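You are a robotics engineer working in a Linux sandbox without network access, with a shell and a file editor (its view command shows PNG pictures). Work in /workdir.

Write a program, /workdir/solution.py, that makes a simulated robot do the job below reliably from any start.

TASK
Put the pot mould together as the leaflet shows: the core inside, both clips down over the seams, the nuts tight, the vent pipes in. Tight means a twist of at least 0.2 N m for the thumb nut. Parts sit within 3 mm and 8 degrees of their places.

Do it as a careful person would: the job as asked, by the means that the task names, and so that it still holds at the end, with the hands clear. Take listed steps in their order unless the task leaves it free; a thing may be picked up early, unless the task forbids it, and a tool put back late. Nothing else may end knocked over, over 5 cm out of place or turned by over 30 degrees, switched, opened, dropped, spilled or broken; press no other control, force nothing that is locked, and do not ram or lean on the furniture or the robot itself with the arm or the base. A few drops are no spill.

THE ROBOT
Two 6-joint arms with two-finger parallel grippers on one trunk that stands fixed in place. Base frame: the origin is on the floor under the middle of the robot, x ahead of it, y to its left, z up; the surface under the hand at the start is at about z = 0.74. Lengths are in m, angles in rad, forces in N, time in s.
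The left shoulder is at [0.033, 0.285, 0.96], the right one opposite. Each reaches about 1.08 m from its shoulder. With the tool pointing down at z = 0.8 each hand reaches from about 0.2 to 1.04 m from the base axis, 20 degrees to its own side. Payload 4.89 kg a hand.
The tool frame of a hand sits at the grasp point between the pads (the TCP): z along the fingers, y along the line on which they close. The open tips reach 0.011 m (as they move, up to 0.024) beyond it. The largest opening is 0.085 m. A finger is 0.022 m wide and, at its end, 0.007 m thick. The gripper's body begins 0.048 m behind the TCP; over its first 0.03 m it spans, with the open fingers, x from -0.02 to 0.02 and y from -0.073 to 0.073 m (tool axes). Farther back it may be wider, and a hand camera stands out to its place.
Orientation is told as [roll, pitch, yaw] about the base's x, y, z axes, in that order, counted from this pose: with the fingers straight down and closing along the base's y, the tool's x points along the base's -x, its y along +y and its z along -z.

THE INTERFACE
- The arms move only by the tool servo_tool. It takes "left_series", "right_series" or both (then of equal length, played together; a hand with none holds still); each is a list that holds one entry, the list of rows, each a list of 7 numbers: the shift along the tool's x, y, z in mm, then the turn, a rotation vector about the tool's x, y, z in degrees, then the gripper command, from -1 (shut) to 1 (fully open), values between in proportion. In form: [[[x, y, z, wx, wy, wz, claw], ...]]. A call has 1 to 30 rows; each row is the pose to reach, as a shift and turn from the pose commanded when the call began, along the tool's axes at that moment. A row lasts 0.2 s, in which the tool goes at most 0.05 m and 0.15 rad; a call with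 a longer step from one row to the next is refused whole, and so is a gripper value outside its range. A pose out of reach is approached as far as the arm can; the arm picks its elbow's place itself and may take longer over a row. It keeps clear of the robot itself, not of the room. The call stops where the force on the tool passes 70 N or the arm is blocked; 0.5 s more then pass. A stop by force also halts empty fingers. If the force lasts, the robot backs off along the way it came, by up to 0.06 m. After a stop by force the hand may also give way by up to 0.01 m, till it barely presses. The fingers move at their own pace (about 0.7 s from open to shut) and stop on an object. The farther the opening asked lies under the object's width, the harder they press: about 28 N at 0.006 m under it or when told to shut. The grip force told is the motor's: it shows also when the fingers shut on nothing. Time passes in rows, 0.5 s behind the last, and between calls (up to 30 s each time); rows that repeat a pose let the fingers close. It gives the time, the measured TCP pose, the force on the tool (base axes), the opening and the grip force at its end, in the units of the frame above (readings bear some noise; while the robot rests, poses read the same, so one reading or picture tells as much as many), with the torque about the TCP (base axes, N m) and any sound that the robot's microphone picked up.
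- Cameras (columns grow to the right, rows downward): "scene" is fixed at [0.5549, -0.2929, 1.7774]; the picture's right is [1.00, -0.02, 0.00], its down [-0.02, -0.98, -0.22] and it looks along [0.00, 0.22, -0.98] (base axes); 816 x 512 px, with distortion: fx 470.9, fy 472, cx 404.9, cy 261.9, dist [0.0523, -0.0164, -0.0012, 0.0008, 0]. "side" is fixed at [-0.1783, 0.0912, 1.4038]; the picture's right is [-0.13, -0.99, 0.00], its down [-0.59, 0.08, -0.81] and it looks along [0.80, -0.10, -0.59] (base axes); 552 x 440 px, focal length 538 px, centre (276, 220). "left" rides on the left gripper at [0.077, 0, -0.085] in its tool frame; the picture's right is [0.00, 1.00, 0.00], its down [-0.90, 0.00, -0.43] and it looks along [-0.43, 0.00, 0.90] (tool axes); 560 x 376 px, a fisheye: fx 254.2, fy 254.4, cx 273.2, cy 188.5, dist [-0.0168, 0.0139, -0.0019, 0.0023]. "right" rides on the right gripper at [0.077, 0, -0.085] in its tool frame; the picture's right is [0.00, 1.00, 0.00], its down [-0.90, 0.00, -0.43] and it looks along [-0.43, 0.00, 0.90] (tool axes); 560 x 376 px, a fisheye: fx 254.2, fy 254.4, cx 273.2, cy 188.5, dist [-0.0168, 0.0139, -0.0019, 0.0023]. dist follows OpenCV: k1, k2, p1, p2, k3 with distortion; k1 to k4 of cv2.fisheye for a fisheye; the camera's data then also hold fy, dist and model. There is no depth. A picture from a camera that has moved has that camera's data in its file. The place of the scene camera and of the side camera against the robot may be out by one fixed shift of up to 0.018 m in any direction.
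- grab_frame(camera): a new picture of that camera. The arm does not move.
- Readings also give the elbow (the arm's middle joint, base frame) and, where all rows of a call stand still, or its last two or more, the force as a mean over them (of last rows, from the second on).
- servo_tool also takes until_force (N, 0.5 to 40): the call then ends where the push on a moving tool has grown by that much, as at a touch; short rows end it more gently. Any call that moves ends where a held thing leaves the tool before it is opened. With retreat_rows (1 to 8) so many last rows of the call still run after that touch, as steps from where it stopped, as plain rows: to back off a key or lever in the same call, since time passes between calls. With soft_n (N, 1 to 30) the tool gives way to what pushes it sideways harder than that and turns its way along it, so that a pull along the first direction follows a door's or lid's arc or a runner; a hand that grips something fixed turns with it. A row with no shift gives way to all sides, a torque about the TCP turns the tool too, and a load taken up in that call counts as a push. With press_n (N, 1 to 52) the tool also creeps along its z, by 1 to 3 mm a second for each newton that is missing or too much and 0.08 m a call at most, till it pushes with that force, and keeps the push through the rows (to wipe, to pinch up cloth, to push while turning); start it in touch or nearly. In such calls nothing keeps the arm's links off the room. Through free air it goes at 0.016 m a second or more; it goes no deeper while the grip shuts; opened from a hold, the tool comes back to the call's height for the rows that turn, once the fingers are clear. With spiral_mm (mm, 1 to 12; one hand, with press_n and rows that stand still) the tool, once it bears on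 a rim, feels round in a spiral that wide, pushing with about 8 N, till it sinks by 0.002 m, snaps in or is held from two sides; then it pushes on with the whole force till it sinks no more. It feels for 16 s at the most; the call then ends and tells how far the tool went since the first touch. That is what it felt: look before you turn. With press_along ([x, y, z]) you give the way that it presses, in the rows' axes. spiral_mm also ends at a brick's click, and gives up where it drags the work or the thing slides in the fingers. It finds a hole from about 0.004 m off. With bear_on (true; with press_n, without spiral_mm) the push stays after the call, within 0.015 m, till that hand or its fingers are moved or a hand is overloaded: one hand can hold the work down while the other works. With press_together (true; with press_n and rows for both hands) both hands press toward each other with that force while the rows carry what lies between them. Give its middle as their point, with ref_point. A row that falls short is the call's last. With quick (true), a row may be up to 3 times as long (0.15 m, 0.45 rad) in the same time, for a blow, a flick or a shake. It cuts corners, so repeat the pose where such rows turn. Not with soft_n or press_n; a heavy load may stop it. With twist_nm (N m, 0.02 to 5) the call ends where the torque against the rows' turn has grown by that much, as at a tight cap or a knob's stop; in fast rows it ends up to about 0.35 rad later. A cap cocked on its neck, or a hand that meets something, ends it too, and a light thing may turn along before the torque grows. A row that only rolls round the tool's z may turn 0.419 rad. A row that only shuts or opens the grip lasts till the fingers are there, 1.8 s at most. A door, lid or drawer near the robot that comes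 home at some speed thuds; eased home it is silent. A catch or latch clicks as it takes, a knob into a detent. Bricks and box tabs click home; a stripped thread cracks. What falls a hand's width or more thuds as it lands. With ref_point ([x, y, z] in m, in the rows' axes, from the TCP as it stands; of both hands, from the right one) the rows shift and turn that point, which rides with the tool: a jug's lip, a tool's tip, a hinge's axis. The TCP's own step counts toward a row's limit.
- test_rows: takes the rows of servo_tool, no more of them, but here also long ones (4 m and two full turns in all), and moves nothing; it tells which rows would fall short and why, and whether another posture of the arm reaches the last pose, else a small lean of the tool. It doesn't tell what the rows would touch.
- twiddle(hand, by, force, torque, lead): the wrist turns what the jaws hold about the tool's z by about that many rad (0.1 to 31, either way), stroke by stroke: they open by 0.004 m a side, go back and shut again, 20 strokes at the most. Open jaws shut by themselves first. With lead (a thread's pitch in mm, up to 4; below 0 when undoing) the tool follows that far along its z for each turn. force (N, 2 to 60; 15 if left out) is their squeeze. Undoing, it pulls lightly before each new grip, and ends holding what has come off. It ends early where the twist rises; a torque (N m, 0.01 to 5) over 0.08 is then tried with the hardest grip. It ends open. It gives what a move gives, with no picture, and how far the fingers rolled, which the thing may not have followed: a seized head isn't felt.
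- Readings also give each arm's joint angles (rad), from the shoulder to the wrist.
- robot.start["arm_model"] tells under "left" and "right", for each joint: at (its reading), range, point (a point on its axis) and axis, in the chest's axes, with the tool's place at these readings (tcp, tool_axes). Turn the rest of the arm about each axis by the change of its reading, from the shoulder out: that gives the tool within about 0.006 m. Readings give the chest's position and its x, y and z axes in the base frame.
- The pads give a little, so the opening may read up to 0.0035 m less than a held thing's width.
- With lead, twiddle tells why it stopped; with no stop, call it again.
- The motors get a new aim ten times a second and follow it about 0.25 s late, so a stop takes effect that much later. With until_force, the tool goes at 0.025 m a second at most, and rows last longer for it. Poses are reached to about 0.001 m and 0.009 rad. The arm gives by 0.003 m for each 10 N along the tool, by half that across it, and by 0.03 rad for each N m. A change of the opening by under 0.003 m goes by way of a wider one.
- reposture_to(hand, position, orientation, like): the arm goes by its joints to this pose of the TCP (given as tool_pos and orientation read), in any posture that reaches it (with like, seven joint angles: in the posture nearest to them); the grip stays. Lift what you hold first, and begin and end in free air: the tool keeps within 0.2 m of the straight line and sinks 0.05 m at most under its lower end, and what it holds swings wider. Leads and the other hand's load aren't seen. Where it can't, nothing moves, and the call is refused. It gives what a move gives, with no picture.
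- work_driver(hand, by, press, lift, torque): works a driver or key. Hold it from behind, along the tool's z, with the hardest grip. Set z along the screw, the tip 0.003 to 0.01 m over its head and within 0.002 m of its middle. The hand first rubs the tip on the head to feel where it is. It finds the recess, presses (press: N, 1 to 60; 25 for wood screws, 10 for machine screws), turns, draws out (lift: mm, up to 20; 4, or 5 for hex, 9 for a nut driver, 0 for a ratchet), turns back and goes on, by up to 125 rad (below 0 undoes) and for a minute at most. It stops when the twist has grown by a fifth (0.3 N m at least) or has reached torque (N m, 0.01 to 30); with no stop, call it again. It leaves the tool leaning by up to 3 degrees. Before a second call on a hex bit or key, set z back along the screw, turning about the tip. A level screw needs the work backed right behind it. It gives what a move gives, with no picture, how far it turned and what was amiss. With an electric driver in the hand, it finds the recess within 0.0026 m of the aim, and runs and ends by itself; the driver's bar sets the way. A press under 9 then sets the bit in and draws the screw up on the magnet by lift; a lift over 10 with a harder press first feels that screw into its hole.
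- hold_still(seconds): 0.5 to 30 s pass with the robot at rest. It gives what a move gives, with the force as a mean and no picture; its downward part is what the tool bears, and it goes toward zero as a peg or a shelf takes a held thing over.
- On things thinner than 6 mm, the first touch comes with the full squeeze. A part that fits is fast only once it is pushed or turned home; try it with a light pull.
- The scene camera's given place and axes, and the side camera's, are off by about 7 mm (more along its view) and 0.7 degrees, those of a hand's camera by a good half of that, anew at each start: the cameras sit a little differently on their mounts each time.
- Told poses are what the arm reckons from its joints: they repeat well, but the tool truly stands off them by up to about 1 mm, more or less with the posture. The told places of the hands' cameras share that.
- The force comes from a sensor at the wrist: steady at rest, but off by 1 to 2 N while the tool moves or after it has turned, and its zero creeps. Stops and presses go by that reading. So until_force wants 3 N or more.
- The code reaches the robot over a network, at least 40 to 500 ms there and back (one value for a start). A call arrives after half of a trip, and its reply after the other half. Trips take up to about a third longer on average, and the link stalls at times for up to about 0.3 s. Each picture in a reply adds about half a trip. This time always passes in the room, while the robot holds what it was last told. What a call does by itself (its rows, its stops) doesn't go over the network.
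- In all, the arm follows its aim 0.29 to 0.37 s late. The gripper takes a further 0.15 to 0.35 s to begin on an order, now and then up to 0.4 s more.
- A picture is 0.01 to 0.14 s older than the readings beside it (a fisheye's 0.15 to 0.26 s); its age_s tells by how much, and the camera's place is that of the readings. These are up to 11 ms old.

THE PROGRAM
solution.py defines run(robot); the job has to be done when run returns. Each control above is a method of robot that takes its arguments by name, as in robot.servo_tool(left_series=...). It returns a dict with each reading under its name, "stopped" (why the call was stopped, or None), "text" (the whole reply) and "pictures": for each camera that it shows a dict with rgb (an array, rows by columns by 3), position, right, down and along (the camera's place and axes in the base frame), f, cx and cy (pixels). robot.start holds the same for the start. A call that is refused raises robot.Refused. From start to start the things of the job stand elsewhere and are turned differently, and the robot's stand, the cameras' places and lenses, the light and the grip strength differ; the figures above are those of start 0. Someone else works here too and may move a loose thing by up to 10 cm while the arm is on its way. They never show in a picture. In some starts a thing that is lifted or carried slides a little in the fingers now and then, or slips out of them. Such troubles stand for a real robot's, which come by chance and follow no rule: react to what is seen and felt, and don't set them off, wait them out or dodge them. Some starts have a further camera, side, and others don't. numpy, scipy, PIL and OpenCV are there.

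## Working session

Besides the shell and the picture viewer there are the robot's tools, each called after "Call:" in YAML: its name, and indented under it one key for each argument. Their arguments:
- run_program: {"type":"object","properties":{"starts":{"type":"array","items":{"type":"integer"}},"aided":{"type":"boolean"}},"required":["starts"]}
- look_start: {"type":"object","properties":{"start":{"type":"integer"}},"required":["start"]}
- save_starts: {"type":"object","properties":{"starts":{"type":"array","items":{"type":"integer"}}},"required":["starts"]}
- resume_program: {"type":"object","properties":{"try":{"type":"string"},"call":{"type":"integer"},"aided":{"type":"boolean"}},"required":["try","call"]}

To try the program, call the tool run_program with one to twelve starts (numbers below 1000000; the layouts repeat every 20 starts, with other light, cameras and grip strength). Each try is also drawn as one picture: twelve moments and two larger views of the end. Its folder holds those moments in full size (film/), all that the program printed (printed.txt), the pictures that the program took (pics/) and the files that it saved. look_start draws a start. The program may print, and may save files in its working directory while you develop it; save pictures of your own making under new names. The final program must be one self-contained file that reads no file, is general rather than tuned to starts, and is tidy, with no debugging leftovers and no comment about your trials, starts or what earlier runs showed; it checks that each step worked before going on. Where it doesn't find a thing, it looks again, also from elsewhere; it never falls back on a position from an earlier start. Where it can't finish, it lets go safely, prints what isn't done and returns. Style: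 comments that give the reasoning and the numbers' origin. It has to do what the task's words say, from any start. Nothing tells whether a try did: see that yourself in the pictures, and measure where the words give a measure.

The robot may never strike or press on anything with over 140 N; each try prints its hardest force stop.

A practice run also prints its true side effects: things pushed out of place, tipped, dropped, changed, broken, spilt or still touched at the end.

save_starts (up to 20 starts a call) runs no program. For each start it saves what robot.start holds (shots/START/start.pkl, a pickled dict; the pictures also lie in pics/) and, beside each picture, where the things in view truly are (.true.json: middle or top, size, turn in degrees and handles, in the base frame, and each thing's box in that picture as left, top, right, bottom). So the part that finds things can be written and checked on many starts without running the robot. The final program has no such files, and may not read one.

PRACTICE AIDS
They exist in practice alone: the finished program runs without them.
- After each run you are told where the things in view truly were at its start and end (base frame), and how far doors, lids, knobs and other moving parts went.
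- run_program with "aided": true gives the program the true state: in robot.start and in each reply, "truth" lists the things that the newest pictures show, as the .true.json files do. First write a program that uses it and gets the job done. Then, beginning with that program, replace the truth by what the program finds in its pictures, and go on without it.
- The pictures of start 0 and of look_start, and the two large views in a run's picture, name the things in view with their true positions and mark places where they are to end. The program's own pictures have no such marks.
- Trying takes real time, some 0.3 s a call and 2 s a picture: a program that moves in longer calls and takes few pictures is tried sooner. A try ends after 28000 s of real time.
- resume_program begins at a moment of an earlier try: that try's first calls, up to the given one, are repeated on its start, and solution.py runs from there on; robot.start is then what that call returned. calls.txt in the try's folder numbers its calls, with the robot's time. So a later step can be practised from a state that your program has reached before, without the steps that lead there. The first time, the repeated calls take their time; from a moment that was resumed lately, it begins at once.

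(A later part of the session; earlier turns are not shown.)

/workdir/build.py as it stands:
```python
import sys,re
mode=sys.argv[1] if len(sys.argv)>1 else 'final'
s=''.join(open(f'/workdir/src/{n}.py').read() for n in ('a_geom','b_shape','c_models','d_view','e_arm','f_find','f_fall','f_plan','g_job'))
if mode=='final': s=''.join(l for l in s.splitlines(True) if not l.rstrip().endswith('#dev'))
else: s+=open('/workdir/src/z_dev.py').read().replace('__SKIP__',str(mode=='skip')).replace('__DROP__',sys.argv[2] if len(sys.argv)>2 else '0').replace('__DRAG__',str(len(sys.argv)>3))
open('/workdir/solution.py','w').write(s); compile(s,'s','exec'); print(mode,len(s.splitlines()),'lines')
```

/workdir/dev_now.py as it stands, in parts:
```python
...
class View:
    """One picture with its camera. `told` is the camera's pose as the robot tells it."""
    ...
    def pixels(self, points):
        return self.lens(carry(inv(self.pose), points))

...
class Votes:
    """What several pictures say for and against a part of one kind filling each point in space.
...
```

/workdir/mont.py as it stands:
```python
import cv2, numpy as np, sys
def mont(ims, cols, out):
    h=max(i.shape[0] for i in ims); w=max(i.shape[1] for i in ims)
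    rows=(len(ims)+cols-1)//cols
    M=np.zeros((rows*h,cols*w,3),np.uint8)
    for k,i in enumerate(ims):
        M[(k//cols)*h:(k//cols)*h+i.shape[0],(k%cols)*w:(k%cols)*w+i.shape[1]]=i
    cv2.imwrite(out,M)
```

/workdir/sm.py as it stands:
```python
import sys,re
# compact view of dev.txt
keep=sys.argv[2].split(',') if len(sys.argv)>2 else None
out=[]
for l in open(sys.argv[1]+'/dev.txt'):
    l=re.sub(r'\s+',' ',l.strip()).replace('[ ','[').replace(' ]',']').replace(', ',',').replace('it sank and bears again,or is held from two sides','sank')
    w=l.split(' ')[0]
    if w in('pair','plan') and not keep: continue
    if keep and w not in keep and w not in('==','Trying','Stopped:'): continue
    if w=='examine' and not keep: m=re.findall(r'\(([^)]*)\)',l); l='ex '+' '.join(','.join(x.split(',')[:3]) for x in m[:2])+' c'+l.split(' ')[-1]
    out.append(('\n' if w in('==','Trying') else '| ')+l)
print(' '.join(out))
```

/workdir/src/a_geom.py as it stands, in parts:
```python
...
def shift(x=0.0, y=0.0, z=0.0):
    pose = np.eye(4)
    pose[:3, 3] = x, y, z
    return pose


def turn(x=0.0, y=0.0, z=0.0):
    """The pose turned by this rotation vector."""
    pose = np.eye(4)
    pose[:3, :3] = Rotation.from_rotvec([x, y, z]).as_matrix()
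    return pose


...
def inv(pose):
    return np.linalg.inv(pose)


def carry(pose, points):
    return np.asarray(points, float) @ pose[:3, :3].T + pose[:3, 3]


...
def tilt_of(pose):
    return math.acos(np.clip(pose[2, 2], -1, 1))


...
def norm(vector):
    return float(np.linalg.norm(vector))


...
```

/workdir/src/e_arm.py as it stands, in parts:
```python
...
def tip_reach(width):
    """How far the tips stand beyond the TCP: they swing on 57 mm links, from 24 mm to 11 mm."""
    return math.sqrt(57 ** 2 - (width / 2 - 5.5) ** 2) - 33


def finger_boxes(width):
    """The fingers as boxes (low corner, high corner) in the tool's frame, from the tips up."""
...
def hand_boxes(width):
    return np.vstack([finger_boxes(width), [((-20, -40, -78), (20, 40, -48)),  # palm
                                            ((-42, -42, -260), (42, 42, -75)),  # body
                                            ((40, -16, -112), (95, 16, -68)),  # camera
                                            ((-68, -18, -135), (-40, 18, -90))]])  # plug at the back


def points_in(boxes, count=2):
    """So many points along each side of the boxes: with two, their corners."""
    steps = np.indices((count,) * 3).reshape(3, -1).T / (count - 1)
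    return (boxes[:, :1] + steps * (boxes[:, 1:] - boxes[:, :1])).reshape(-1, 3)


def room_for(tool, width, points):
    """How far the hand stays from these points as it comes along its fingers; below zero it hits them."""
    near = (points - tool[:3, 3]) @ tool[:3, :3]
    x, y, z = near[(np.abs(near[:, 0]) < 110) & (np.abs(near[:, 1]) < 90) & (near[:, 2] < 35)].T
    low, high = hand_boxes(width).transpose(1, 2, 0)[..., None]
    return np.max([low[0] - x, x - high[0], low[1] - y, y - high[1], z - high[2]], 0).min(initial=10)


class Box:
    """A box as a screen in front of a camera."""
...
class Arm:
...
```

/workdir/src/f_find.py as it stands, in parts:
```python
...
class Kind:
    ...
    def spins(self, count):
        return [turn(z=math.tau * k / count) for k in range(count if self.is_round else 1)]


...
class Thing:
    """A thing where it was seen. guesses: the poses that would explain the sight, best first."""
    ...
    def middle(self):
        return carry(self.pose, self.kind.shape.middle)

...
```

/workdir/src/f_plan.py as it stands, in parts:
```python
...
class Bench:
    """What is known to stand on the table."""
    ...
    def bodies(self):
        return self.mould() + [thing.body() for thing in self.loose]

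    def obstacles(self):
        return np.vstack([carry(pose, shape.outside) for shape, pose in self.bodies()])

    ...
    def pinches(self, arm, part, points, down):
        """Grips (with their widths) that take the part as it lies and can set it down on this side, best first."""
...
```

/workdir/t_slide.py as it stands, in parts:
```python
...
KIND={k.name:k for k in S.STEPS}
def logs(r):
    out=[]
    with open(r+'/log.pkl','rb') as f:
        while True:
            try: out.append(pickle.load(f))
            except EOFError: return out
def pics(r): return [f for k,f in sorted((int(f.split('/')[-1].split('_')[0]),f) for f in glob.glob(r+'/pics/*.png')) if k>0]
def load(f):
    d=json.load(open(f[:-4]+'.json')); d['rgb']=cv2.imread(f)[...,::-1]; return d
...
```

Call:
run_program:
  starts: [91,93,95]
  aided: true

```text
start 91: the program ran to its end; ended at 1747 s after 751 calls; force stops 0; side effects: none; picture: runs/029_start91/film.png
truly, at the start (base frame, m): mould base middle [0.401, 0.037, 0.781], turned -88.0 degrees; mould core middle [0.435, 0.172, 0.759], turned 6.0 degrees; mould half middle [0.326, 0.327, 0.765], turned -61.0 degrees; seam clip middle [0.558, 0.09, 0.76], turned 45.0 degrees; mould half middle [0.503, 0.295, 0.765], turned 139.0 degrees; seam clip middle [0.328, 0.226, 0.76], turned -109.0 degrees; pouring plate middle [0.574, -0.229, 0.755], turned -61.0 degrees; vent pipe middle [0.302, -0.121, 0.778], turned 59.0 degrees; vent pipe middle [0.273, -0.169, 0.778], turned 59.0 degrees; thumb nut middle [0.267, 0.101, 0.747], turned -140.0 degrees; thumb nut middle [0.24, 0.028, 0.747], turned 154.0 degrees; leaflet middle [0.7, 0.088, 0.873], turned -94.0 degrees; teal mailer left lid wing middle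 [0.532, -0.49, 0.741], turned to 0.0 degrees (shut 90.0, open 0.0); pipe rack middle [0.287, -0.145, 0.75], turned -121.0 degrees; teal mailer left inner wall middle [0.357, -0.401, 0.741], turned to 0.0 degrees (shut 90.0, open 0.0); teal mailer left back ear middle [0.444, -0.48, 0.741], turned to 0.0 degrees (shut 90.0, open 0.0)
truly, at the end (base frame, m): mould base middle [0.4, 0.037, 0.781], turned -88.0 degrees; mould core middle [0.4, 0.038, 0.777], turned -22.0 degrees; mould half middle [0.402, 0.001, 0.779], turned -87.0 degrees; seam clip middle [0.456, 0.04, 0.774], turned -87.0 degrees; mould half middle [0.399, 0.073, 0.779], turned 93.0 degrees; seam clip middle [0.343, 0.034, 0.774], turned 92.0 degrees; pouring plate middle [0.4, 0.037, 0.819], turned -88.0 degrees; vent pipe middle [0.37, 0.036, 0.83], turned 68.0 degrees; vent pipe middle [0.429, 0.038, 0.83], turned 69.0 degrees; thumb nut middle [0.398, 0.097, 0.827], turned -132.0 degrees; thumb nut middle [0.403, -0.023, 0.827], turned 64.0 degrees; teal mailer front wall middle [0.269, -0.6, 0.741], turned to 0.0 degrees (shut 90.0, open 0.0); teal mailer middle [0.357, -0.6, 0.741], turned -90.0 degrees; teal mailer right front ear middle [0.27, -0.72, 0.741], turned to -0.0 degrees (shut 90.0, open 0.0); teal mailer left front ear middle [0.27, -0.48, 0.741], turned to -0.0 degrees (shut 90.0, open 0.0); teal mailer right outer wall middle [0.357, -0.73, 0.741], turned to -0.0 degrees (shut 90.0, open 0.0)
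truly, parts that move: teal mailer left lid wing turns from 90 (shut) to 0 (open) degrees: 0 at the start, 0 to 0 on the way, 0 at the end; teal mailer left inner wall turns from 90 (shut) to 0 (open) degrees: 0 at the start, 0 to 0 on the way, 0 at the end; teal mailer left back ear turns from 90 (shut) to 0 (open) degrees: 0 at the start, 0 to 0 on the way, 0 at the end; teal mailer front wall turns from 90 (shut) to 0 (open) degrees: 0 at the start, 0 to 0 on the way, 0 at the end; teal mailer left front ear turns from 90 (shut) to 0 (open) degrees: -0 at the start, -0 to -0 on the way, -0 at the end; teal mailer right front ear turns from 90 (shut) to 0 (open) degrees: -0 at the start, -0 to -0 on the way, -0 at the end; teal mailer left outer wall turns from 90 (shut) to 0 (open) degrees: 0 at the start, 0 to 0 on the way, 0 at the end; teal mailer right outer wall turns from 90 (shut) to 0 (open) degrees: -0 at the start, -0 to -0 on the way, -0 at the end
Trying again: the half lay where the fingers could not take it.
Trying again: the clip does not seem to be in its place.
Trying again: the plate lay where the fingers could not take it.
Trying again: the nut lay where the fingers could not take it.

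start 93: the program ran to its end; ended at 1505 s after 702 calls; force stops 0; side effects: none; picture: runs/029_start93/film.png
truly, at the start (base frame, m): mould base middle [0.401, 0.008, 0.781], turned 95.0 degrees; mould core middle [0.543, 0.157, 0.759], turned -23.0 degrees; mould half middle [0.392, 0.182, 0.765], turned -80.0 degrees; seam clip middle [0.293, 0.232, 0.76], turned 114.0 degrees; mould half middle [0.385, 0.309, 0.765], turned -77.0 degrees; seam clip middle [0.291, 0.147, 0.76], turned -51.0 degrees; pouring plate middle [0.56, -0.203, 0.755], turned 93.0 degrees; vent pipe middle [0.43, -0.157, 0.778], turned 91.0 degrees; vent pipe middle [0.43, -0.213, 0.778], turned 91.0 degrees; thumb nut middle [0.287, -0.015, 0.747], turned -10.0 degrees; thumb nut middle [0.294, -0.16, 0.747], turned -92.0 degrees; pipe rack middle [0.43, -0.185, 0.75], turned -89.0 degrees; leaflet middle [0.787, 0.021, 0.873], turned -92.0 degrees; teal mailer left inner wall middle [0.407, -0.401, 0.741], turned to 0.0 degrees (shut 90.0, open 0.0); teal mailer left lid wing middle [0.582, -0.49, 0.741], turned to 0.0 degrees (shut 90.0, open 0.0); teal mailer left back ear middle [0.494, -0.48, 0.741], turned to 0.0 degrees (shut 90.0, open 0.0)
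truly, at the end (base frame, m): mould base middle [0.401, 0.008, 0.781], turned 95.0 degrees; mould core middle [0.401, 0.008, 0.777], turned -48.0 degrees; mould half middle [0.404, -0.028, 0.779], turned -85.0 degrees; seam clip middle [0.456, 0.013, 0.774], turned -85.0 degrees; mould half middle [0.398, 0.044, 0.779], turned 94.0 degrees; seam clip middle [0.344, 0.004, 0.774], turned 95.0 degrees; pouring plate middle [0.401, 0.007, 0.819], turned 95.0 degrees; vent pipe middle [0.431, 0.01, 0.83], turned 94.0 degrees; vent pipe middle [0.371, 0.005, 0.83], turned 94.0 degrees; thumb nut middle [0.396, 0.068, 0.827], turned -21.0 degrees; thumb nut middle [0.406, -0.052, 0.827], turned 178.0 degrees; teal mailer front wall middle [0.319, -0.6, 0.741], turned to 0.0 degrees (shut 90.0, open 0.0); teal mailer left front ear middle [0.32, -0.48, 0.741], turned to -0.0 degrees (shut 90.0, open 0.0); teal mailer right front ear middle [0.32, -0.72, 0.741], turned to -0.0 degrees (shut 90.0, open 0.0); teal mailer middle [0.407, -0.6, 0.741], turned -90.0 degrees; teal mailer left outer wall middle [0.407, -0.47, 0.741], turned to 0.0 degrees (shut 90.0, open 0.0)
truly, parts that move: teal mailer left inner wall turns from 90 (shut) to 0 (open) degrees: 0 at the start, 0 to 0 on the way, 0 at the end; teal mailer left lid wing turns from 90 (shut) to 0 (open) degrees: 0 at the start, 0 to 0 on the way, 0 at the end; teal mailer left back ear turns from 90 (shut) to 0 (open) degrees: 0 at the start, 0 to 0 on the way, 0 at the end; teal mailer front wall turns from 90 (shut) to 0 (open) degrees: 0 at the start, 0 to 0 on the way, 0 at the end; teal mailer left front ear turns from 90 (shut) to 0 (open) degrees: -0 at the start, -0 to -0 on the way, -0 at the end; teal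 mailer right front ear turns from 90 (shut) to 0 (open) degrees: -0 at the start, -0 to -0 on the way, -0 at the end; teal mailer left outer wall turns from 90 (shut) to 0 (open) degrees: 0 at the start, 0 to 0 on the way, 0 at the end; teal mailer left wall top turns from 90 (shut) to 0 (open) degrees: 0 at the start, 0 to 0 on the way, 0 at the end
Trying again: the half lay where the fingers could not take it.
Trying again: the clip lay where the fingers could not take it.
Trying again: the nut lay where the fingers could not take it.

start 95: the program ran to its end; ended at 2525 s after 884 calls; force stops 0; side effects: none; picture: runs/029_start95/film.png
truly, at the start (base frame, m): mould base middle [0.589, -0.094, 0.781], turned -83.0 degrees; mould core middle [0.419, -0.169, 0.759], turned 122.0 degrees; mould half middle [0.449, 0.126, 0.765], turned -75.0 degrees; seam clip middle [0.592, -0.258, 0.76], turned -79.0 degrees; mould half middle [0.618, 0.165, 0.765], turned 98.0 degrees; seam clip middle [0.434, 0.212, 0.76], turned -10.0 degrees; pouring plate middle [0.657, -0.384, 0.755], turned 110.0 degrees; vent pipe middle [0.507, -0.309, 0.778], turned 86.0 degrees; vent pipe middle [0.504, -0.365, 0.778], turned 86.0 degrees; thumb nut middle [0.45, 0.01, 0.747], turned -64.0 degrees; thumb nut middle [0.427, -0.31, 0.747], turned -136.0 degrees; pipe rack middle [0.506, -0.337, 0.75], turned -94.0 degrees; teal mailer left inner wall middle [0.507, -0.551, 0.741], turned to 0.0 degrees (shut 90.0, open 0.0); teal mailer left wall top middle [0.507, -0.585, 0.741], turned to 0.0 degrees (shut 90.0, open 0.0); teal mailer left outer wall middle [0.507, -0.62, 0.741], turned to 0.0 degrees (shut 90.0, open 0.0); teal mailer left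 back ear middle [0.594, -0.63, 0.741], turned to 0.0 degrees (shut 90.0, open 0.0)
truly, at the end (base frame, m): mould base middle [0.59, -0.094, 0.781], turned -83.0 degrees; mould core middle [0.589, -0.094, 0.777], turned 98.0 degrees; mould half middle [0.585, -0.057, 0.779], turned 97.0 degrees; seam clip middle [0.534, -0.1, 0.774], turned -83.0 degrees; mould half middle [0.594, -0.129, 0.779], turned -83.0 degrees; seam clip middle [0.645, -0.087, 0.774], turned -83.0 degrees; pouring plate middle [0.59, -0.094, 0.819], turned 97.0 degrees; vent pipe middle [0.55, -0.121, 0.779], turned 93.0 degrees; vent pipe middle [0.504, -0.365, 0.778], turned 86.0 degrees; thumb nut middle [0.582, -0.034, 0.827], turned -146.0 degrees; thumb nut middle [0.597, -0.153, 0.827], turned 81.0 degrees; teal mailer left front ear middle [0.42, -0.63, 0.741], turned to -0.0 degrees (shut 90.0, open 0.0); teal mailer front wall middle [0.419, -0.75, 0.741], turned to 0.0 degrees (shut 90.0, open 0.0); teal mailer left wall top middle [0.507, -0.585, 0.741], turned to 0.0 degrees (shut 90.0, open 0.0); teal mailer left outer wall middle [0.507, -0.62, 0.741], turned to 0.0 degrees (shut 90.0, open 0.0); teal mailer left inner wall middle [0.507, -0.551, 0.741], turned to 0.0 degrees (shut 90.0, open 0.0)
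truly, parts that move: teal mailer left inner wall turns from 90 (shut) to 0 (open) degrees: 0 at the start, 0 to 0 on the way, 0 at the end; teal mailer left wall top turns from 90 (shut) to 0 (open) degrees: 0 at the start, 0 to 0 on the way, 0 at the end; teal mailer left outer wall turns from 90 (shut) to 0 (open) degrees: 0 at the start, 0 to 0 on the way, 0 at the end; teal mailer left back ear turns from 90 (shut) to 0 (open) degrees: 0 at the start, 0 to 0 on the way, 0 at the end; teal mailer left front ear turns from 90 (shut) to 0 (open) degrees: -0 at the start, -0 to -0 on the way, -0 at the end; teal mailer front wall turns from 90 (shut) to 0 (open) degrees: 0 at the start, 0 to 0 on the way, 0 at the end; teal mailer left lid wing turns from 90 (shut) to 0 (open) degrees: 0 at the start, 0 to 0 on the way, 0 at the end
rying again: the pipe lay where the fingers could not take it.
Trying again: the pipe lay where the fingers could not take it.
Trying again: the pipe lay where the fingers could not take it.
Trying again: the pipe lay where the fingers could not take it.
Trying again: the pipe lay where the fingers could not take it.
Trying again: the pipe lay where the fingers could not take it.
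Trying again: the pipe lay where the fingers could not take it.
Stopped: a pipe could not be fitted. Not done: pipe.
```

```bash
cd /workdir && for s in 91 93; do echo "--- $s"; python3 sm.py runs/029_start$s drag,dragged,INJECT | grep -E "drag|INJECT|Trying" | cut -c1-260; done; echo --- 95; grep -n "== pipe" runs/029_start95/dev.txt | head -20; awk '/== pipe/{f=1} f' runs/029_start95/dev.txt | grep -v "^   base\|high base" | cut -c1-200 | head -90
```

```text
--- 91
== half t 120 | INJECT 0.76 [54.1 -35.7 122.5] 
Trying again: injected drop. 
== half t 150 | drag [452. 141.3 863.7] [28.1 35.2 0.] | dragged [28.1 35. 0.1] None [-1.8 -2. 5.1] 
Trying again: the half lay where the fingers could not take it. 
Trying again: the clip does not seem to be in its place. 
== plate t 857 | INJECT 0.38 [-181.5 -106.6 38.1] 
Trying again: injected drop. 
== plate t 897 | drag [521.2 -155.2 793.7] [-40.5 -19.5 0.] | dragged [-40.4 -19.4 0.2] None [1.2 1.2 4.3] 
Trying again: the plate lay where the fingers could not take it. 
== nut t 1071 | INJECT 0.47 [65.8 80.3 41.1] 
Trying again: injected drop. 
== nut t 1110 | drag [265.6 82.8 779.] [28.1 -35.2 0.] | dragged [27.6 -35.6 -11.1] None [0. 0.4 0.3] 
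Trying again: the nut lay where the fingers could not take it. 
--- 93
== half t 114 | INJECT 0.78 [62.4 32.9 122.6] 
Trying again: injected drop. 
== half t 145 | drag [411.2 148.3 813.7] [37.2 -25.3 0.] | dragged [37. -25.3 -0.1] None [-1.7 1.9 4.] 
Trying again: the half lay where the fingers could not take it. 
== clip t 492 | INJECT 0.5 [86.1 80.2 49.5] 
Trying again: injected drop. 
== clip t 522 | drag [294.9 128. 784.9] [43. 13.3 0.] | dragged [42.8 13.2 0.4] None [-1.4 -0.2 2.7] 
Trying again: the clip lay where the fingers could not take it. 
== nut t 898 | INJECT 0.64 [-48.5 75.7 78.7] 
Trying again: injected drop. 
== nut t 929 | drag [270.4 -54.7 778.6] [28.1 -35.2 0.] | dragged [28.2 -35.1 -0.] None [-0.9 1.4 2.3] 
Trying again: the nut lay where the fingers could not take it. 
--- 95
198:== pipe t 1162
216:== pipe t 1280
229:== pipe t 1341
243:== pipe t 1466
258:== pipe t 1587
272:== pipe t 1702
287:== pipe t 1821
302:== pipe t 1936
317:== pipe t 2053
333:== pipe t 2168
348:== pipe t 2287
362:== pipe t 2402
== pipe t 1162
   examine [ 505.3 -366.3  778.5] [0.88] 0.42
   peak [ 549.3 -119.1  810. ] 0.46
   peak [ 509.3 -311.1  790. ] 0.27
   peak [ 581.3 -147.1  778. ] 0.18
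   lies [(1.57, 0.49, 165), (1.55, 0.48, 12), (1.5, 0.5, 167)] [ 551.4 -112.5  792.2]
   lies [(1.34, 0.39, 14), (1.25, 0.33, 167), (1.21, 0.32, 161)] [ 550.1 -110.6  789.2]
   lies [(2.67, 0.67, 0), (2.03, 0.62, 179)] [ 508.6 -310.2  776.5]
   lies [(3.41, 0.82, 0), (3.37, 0.8, 0), (2.96, 0.69, 180)] [ 508.7 -309.9  776.9]
   peak [ 504.5 -366.2  790. ] 0.46
   lies [(2.81, 0.7, 0), (2.41, 0.69, 180)] [ 505. -366.  777.]
   plan [6.9, 6.9]
   move right seat [ 0.  0. 57.] 12 leans 0 0
   held [-0.6 -0.3 57.5] w 12.0
   INJECT 0.85 [-31.9  42.1 118.2]
Trying again: injected drop.
== pipe t 1280
   peak [ 550.7 -124.   774. ] 0.56
   peak [ 578.7 -152.   794. ] 0.5
   peak [ 798.7 -116.   786. ] 0.89
   peak [810.7 -80.  790. ] 0.36
   lies [(2.42, 0.56, 29), (2.0, 0.44, 152), (1.54, 0.37, 158)] [ 551.2 -120.8  779.7]
   lies [(2.34, 0.55, 28), (2.26, 0.55, 27), (1.84, 0.42, 150)] [ 551.2 -120.9  779.2]
   peak [ 578.9 -149.2  786. ] 0.52
   peak [562.9 -57.2 802. ] 0.21
   lies [(1.19, 0.37, 36), (1.18, 0.37, 39), (1.0, 0.3, 147)] [ 582.3 -151.4  783.7]
Trying again: the pipe lay where the fingers could not take it.
== pipe t 1341
   peak [ 795.2 -112.9  786. ] 0.89
   peak [ 551.2 -124.9  774. ] 0.26
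   peak [807.2 -76.9 794. ] 0.22
   lies [(0.97, 0.32, 148), (0.84, 0.32, 45)] [ 791.9 -123.8  789.6]
   lies [(1.87, 0.42, 153), (1.46, 0.38, 25)] [ 550.2 -119.2  784.1]
   lies [(1.44, 0.39, 32), (1.43, 0.39, 32), (1.2, 0.29, 147)] [ 793.4 -118.8  790.1]
   lies [(2.07, 0.5, 27), (1.91, 0.48, 28), (1.78, 0.42, 152)] [ 551.5 -121.5  778.1]
   peak [ 579.2 -149.8  778. ] 0.4
   peak [563.2 -57.8 802. ] 0.19
   lies [(0.84, 0.29, 55), (0.69, 0.23, 127), (0.61, 0.22, 50)] [ 580.4 -152.5  784.3]
Trying again: the pipe lay where the fingers could not take it.
== pipe t 1466
   peak [ 795.5 -113.5  786. ] 0.9
   peak [ 551.5 -125.5  774. ] 0.24
   peak [807.5 -77.5 794. ] 0.24
   peak [ 583.5 -145.5  806. ] 0.11
   lies [(1.49, 0.38, 35), (1.27, 0.3, 146), (1.04, 0.29, 41)] [ 800.4 -119.   782.6]
   lies [(2.36, 0.56, 28), (2.08, 0.46, 152), (1.47, 0.34, 155)] [ 551.  -120.9  780.2]
   lies [(2.23, 0.54, 29), (2.18, 0.53, 29), (2.03, 0.46, 151)] [ 551.2 -121.1  779.5]
   peak [ 579.  -149.3  786. ] 0.54
   peak [563.  -57.3 802. ] 0.22
   peak [ 551.  -121.3  810. ] 0.16
   lies [(1.08, 0.31, 140), (1.0, 0.27, 167), (0.93, 0.28, 12)] [ 577.5 -146.4  792.9]
Trying again: the pipe lay where the fingers could not take it.
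== pipe t 1587
   peak [ 795.2 -117.1  786. ] 0.74
   peak [ 551.2 -125.1  774. ] 0.25
   peak [807.2 -81.1 790. ] 0.26
   lies [(1.44, 0.39, 35), (1.16, 0.3, 147), (0.89, 0.24, 132)] [ 801.5 -119.3  781.1]
   lies [(2.36, 0.56, 28), (2.01, 0.45, 151)] [ 551.2 -120.9  780. ]
   lies [(2.19, 0.52, 28), (2.15, 0.51, 28), (1.94, 0.43, 152)] [ 551.1 -121.6  779.6]
   peak [ 578.9 -149.8  782. ] 0.41
   peak [562.9 -57.8 802. ] 0.23
   peak [ 550.9 -121.8  814. ] 0.11
   lies [(1.1, 0.38, 37), (0.95, 0.34, 41), (0.89, 0.3, 139)] [ 584.9 -154.7  777.6]
Trying again: the pipe lay where the fingers could not take it.
== pipe t 1702
   peak [ 795.1 -113.6  786. ] 0.87
   peak [ 551.1 -125.6  774. ] 0.24
   peak [807.1 -77.6 794. ] 0.25
   lies [(1.27, 0.33, 35), (1.2, 0.35, 49), (0.89, 0.26, 132)] [ 801.1 -119.1  781.8]
   lies [(1.86, 0.42, 154), (1.5, 0.37, 24)] [ 550.1 -120.   783.3]
   lies [(1.34, 0.34, 35), (1.28, 0.35, 116), (1.28, 0.34, 73)] [ 801.2 -119.1  781.7]
   lies [(2.25, 0.55, 27), (1.95, 0.46, 152), (1.92, 0.47, 29)] [ 551.3 -121.5  778.2]
   peak [ 579.1 -149.7  782. ] 0.4
   peak [563.1 -57.7 798. ] 0.17
   peak [ 551.1 -121.7  810. ] 0.13
   lies [(0.63, 0.21, 57), (0.61, 0.19, 124)] [ 575.6 -150.3  788.1]
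Trying again: the pipe lay where the fingers could not take it.
== pipe t 1821
   peak [ 795.3 -113.5  786. ] 0.85
   peak [ 547.3 -125.5  774. ] 0.26
   peak [807.3 -77.5 794. ] 0.22
   peak [ 579.3 -145.5  810. ] 0.12
   lies [(1.23, 0.32, 34), (1.11, 0.27, 147), (0.97, 0.27, 40)] [ 799.6 -119.2  783.6]
   lies [(2.48, 0.57, 28), (2.15, 0.48, 151), (1.58, 0.39, 24)] [ 551.2 -120.9  779.3]
   lies [(2.28, 0.55, 28), (2.25, 0.54, 28), (1.94, 0.44, 151)] [ 551.1 -121.4  779.2]
   peak [ 578.9 -149.7  782. ] 0.3
   peak [562.9 -57.7 798. ] 0.22
   peak [ 550.9 -117.7  814. ] 0.12
   lies [(0.68, 0.25, 135), (0.68, 0.26, 47), (0.57, 0.26, 45)] [ 578.9 -152.   785.5]
Trying again: the pipe lay where the fingers could not take it.
```

View /workdir/runs/029_start95/film.png

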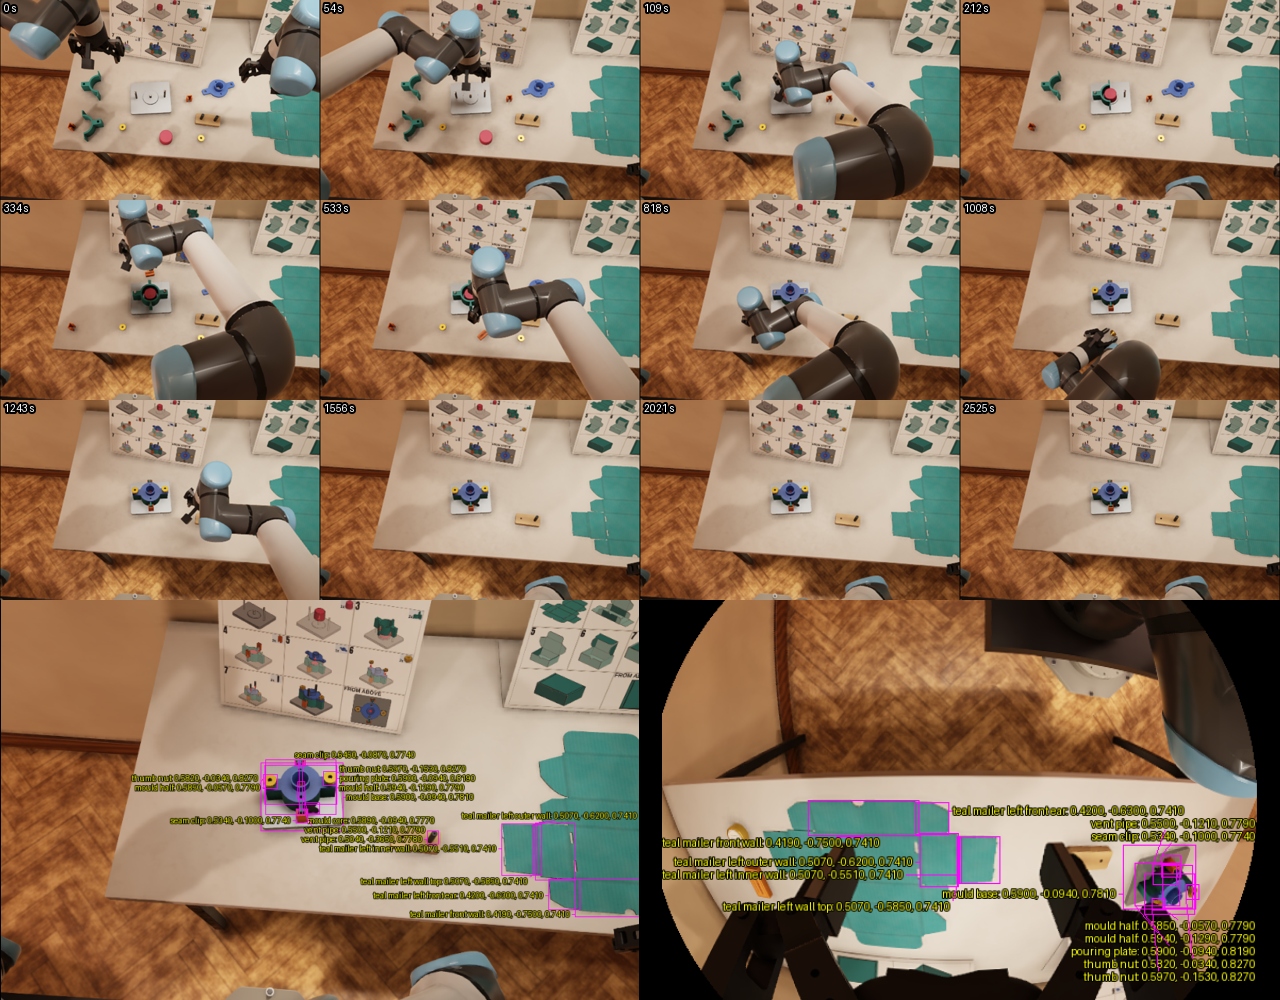

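```bash
cd /workdir && cat pv.py t_slide.py | head -70; python3 pv.py a95 2 029_start95:t1310+4
```

```text
import sys,glob,cv2
from mont import mont
# pv.py out cols run:t<sec>[+n][/stride] ...  pictures from that time on (k-th picture = k-th grab_frame)
ims=[]
for a in sys.argv[3:]:
    run,c=a.split(':'); n=1; st=1
    if '/' in c: c,st=c.split('/'); st=int(st)
    if '+' in c: c,n=c.split('+'); n=int(n)
    d=glob.glob(f'runs/{run}*')[0]
    ts=[float(l.split()[1]) for l in open(d+'/calls.txt') if 'grab_frame' in l]
    fs=[f for k,f in sorted((int(f.split('/')[-1].split('_')[0]),f) for f in glob.glob(d+'/pics/*.png')) if k>0]
    assert len(ts)==len(fs),(len(ts),len(fs))
    for t,f in [x for x in zip(ts,fs) if x[0]>=float(c[1:])][::st][:n]:
        im=cv2.imread(f); im=cv2.resize(im,(560,376),interpolation=cv2.INTER_AREA) if im.shape[1]>560 else im
        cv2.putText(im,f'{run}:{t}',(4,14),0,.5,(0,255,255),1); ims.append(im)
mont(ims,int(sys.argv[2]),f'v/{sys.argv[1]}.png')
import sys,json,cv2,numpy as np,importlib.util,math,glob,pickle,time
spec=importlib.util.spec_from_file_location('S','/workdir/solution.py'); S=importlib.util.module_from_spec(spec); spec.loader.exec_module(S)
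from types import SimpleNamespace as NS
KIND={k.name:k for k in S.STEPS}
def logs(r):
    out=[]
    with open(r+'/log.pkl','rb') as f:
        while True:
            try: out.append(pickle.load(f))
            except EOFError: return out
def pics(r): return [f for k,f in sorted((int(f.split('/')[-1].split('_')[0]),f) for f in glob.glob(r+'/pics/*.png')) if k>0]
def load(f):
    d=json.load(open(f[:-4]+'.json')); d['rgb']=cv2.imread(f)[...,::-1]; return d
def pairs(r):
    """every later picture of a hold, with the first one"""
    P=pics(r); L=logs(r); out=[]
    for i,e in enumerate(L):
        if e['stage']!='shut': continue
        f=P[e['n']-1]; v0=S.View(load(f)); mount=S.inv(v0.told)@e['cam']; lens=S.inv(e['tool'])@v0.told; kind=KIND[e['name']]
        def mk(f):
            v=S.View(load(f),mount); v.tool=v.told@S.inv(lens); v.opening=kind.width
            v.screens=[(S.Box(lo-(1,0,1),hi+(1,0,1)),v.tool) for lo,hi in S.finger_boxes(kind.width)]; return v
        n=e['n']; k=i+1
        while k<len(L) and L[k]['stage']=='hover': k+=1
        later=[P[x['n']-1] for x in L[i+1:k]]
        odd=k>=len(L) or L[k]['stage']!='after'
        last=L[k-1]['n']
        out.append(NS(kind=kind,first=f,later=later,next=P[last] if odd and last<len(P) else None,mk=mk,hold=e['pose'],run=r,mount=mount,lens=lens))
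        out[-1].mk=(lambda mount,lens,kind:lambda f:(lambda v:(setattr(v,'tool',v.told@S.inv(lens)),setattr(v,'opening',kind.width),setattr(v,'screens',[(S.Box(lo-(1,0,1),hi+(1,0,1)),v.tool) for lo,hi in S.finger_boxes(kind.width)]),v)[-1])(S.View(load(f),mount)))(mount,lens,kind)
    return out
if __name__=='__main__':
    from mont import mont
    ims=[]
    for r in ['runs/024_start109','runs/013_start66','runs/016_start77','runs/016_start90']:
        for p in pairs(r):
            if p.next and p.next.split('_')[-1]==p.first.split('_')[-1]:
                d=load(p.next); 
                if True:
                    print(r,p.kind.name,p.first,p.next)
                    for f in (p.first,p.next):
                        im=cv2.imread(f); cv2.putText(im,f[5:],(4,14),0,.5,(0,255,255),1); ims.append(im)
    mont(ims[:16],4,'v/a.png')
```

```bash
cd /workdir && cat > t95.py <<'EOF'
from t_slide import *
r='runs/029_start95'; L=logs(r); P=pics(r)
core,half,clip,plate,nut,pipe=S.STEPS
aft=[e for e in L if e['stage']=='after']
i0=[k for k,e in enumerate(L) if e['stage']=='shut' and e['name']=='pipe'][0]
rounds=[e for e in L[i0:] if e['stage']=='round'][4:8]
b=S.Bench(); b.base=rounds[0]['pose']
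b.fitted=[(KIND[e['name']],S.inv(b.base)@e['pose']) for e in aft]
print([k.name for k,_ in b.fitted])
views=[]
for e in rounds:
    v=S.View(load(P[e['n']-1])); v.pose=e['cam']; v.tool=e['tool']; v.opening=85
    v.screens=[(S.Box(lo-(1,0,1),hi+(1,0,1)),v.tool) for lo,hi in S.finger_boxes(85)]; views.append(v)
part=S.Votes(pipe,views,b.bodies()).part(np.array([551,-121,779.]))
pickle.dump((b.base,[(k.name,p) for k,p in b.fitted],part.pose),open('p95.pkl','wb'))
rel=S.inv(b.base)@part.pose; print(S.carry(rel,[(0,0,0),(0,0,53)]))
from mont import mont
ims=[]
for v in views:
    c=v.pixels(part.middle()).astype(int); im=np.ascontiguousarray(v.rgb[...,::-1])
    im=cv2.resize(cv2.getRectSubPix(im,(160,120),tuple(map(float,c))),None,fx=3.5,fy=3.5,interpolation=cv2.INTER_CUBIC)
    ims.append(im)
mont(ims,2,'v/a95.png')
EOF
OMP_NUM_THREADS=1 python3 t95.py
```

```text
['core', 'half', 'half', 'clip', 'clip', 'plate', 'nut', 'nut']
   lies [(2.39, 0.57, 27), (2.03, 0.46, 152), (1.83, 0.44, 28)] [ 551.2 -121.   779.1]
[[-32.8  41.4  15.5]
 [ -8.9  45.   62.6]]
```

View /workdir/v/a95.png

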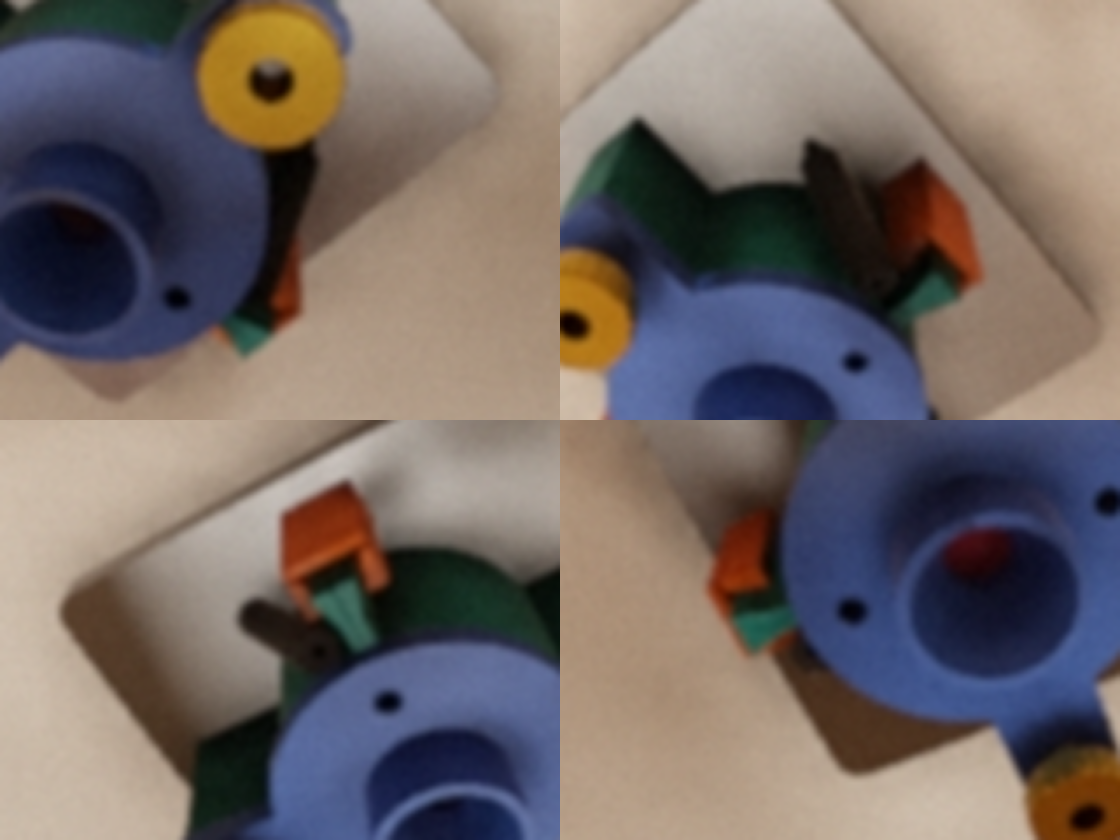

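```bash
cd /workdir && cat > t95b.py <<'EOF'
from t_slide import *
import itertools
base,fitted,pose=pickle.load(open('p95.pkl','rb')); st=pickle.load(open('shots/15/start.pkl','rb'))
pipe=KIND['pipe']; b=S.Bench(); b.base=base; b.fitted=[(KIND[n],p) for n,p in fitted]
part=S.Thing(pipe,[pose]); part.studied=True; pts=b.obstacles(); pts=pts[np.linalg.norm(pts-part.middle(),axis=1)<150]
for z in (9,12,18):
  for gap in (14,8):
    best=[]
    for spin,angle,depth,across in itertools.product(pipe.spins(12),np.radians(np.arange(0,360,7.5)),(6,3),(0,8,-8)):
        grip=spin@S.shift(0,0,z)@S.turn(y=angle)@S.shift(across,0,depth-S.tip_reach(11.6)); tool=pose@grip
        lean=S.tilt_of(tool@S.DOWN)
        if lean>S.LEAN: continue
        hand=S.carry(tool,S.points_in(S.hand_boxes(11.6)))
        if hand[:,2].min()<755 or S.room_for(grip,11.6+gap,pipe.shape.outside)<=0: continue
        best.append((round(S.room_for(tool,11.6+gap,pts),1),round(math.degrees(lean)),round(math.degrees(angle)),depth,across))
    print(z,gap,sorted(best)[::-1][:4])
for name in ('left','right'):
    arm=S.Arm(NS(start=st),name); t=time.time()
    for down in (-S.Z,S.X,-S.X,-pose[2,:3]): print(name,down,len(b.pinches(arm,part,b.obstacles(),down)),round(time.time()-t))
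EOF
OMP_NUM_THREADS=1 timeout 250 python3 t95b.py
```

```text
9 14 [(-7.0, 23, 195, 3, -8), (-7.0, 23, 165, 3, 8), (-8.2, 59, 262, 3, 8), (-8.5, 19, 218, 3, 8)]
9 8 [(-7.3, 25, 225, 3, 8), (-7.3, 25, 135, 3, -8), (-7.3, 19, 218, 3, 0), (-7.3, 19, 142, 3, 0)]
12 14 [(-4.6, 57, 248, 3, 8), (-5.5, 25, 202, 3, -8), (-5.5, 25, 158, 3, 8), (-7.0, 50, 240, 3, 8)]
12 8 [(-4.6, 57, 248, 3, 8), (-5.0, 25, 202, 3, -8), (-5.0, 25, 158, 3, 8), (-5.6, 50, 240, 3, 8)]
18 14 [(-3.5, 32, 218, 3, -8), (-3.5, 32, 142, 3, 8), (-3.8, 57, 248, 3, 0), (-4.2, 50, 240, 3, 0)]
18 8 [(-2.9, 57, 248, 3, 0), (-3.8, 32, 218, 3, -8), (-3.8, 32, 142, 3, 8), (-4.2, 50, 240, 3, 0)]
left [-0. -0. -1.] 0 48
left [1. 0. 0.] 0 48
left [-1. -0. -0.] 0 49
left [-0.5  0.  -0.9] 0 100
right [-0. -0. -1.] 0 51
right [1. 0. 0.] 0 51
right [-1. -0. -0.] 0 53
right [-0.5  0.  -0.9] 0 109
```

```bash
cd /workdir && python3 build.py final && python3 lint.py; grep -n "#dev\|LOG(\|FORCE_DRAG\|SKIP_NUTS\|truth" solution.py; rm -rf src_v4; cp -r src src_v4; cp solution.py final_v2.py
```

```text
final 1811 lines
['print(f"Trying again: {trouble}.")', 'print(f"Trying again: {trouble}.")', 'print(f"Stopped: {trouble}. Not done: {missing or \'the last check\'}.")', 'print(f"The arm could not be parked: {trouble}.")']
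```

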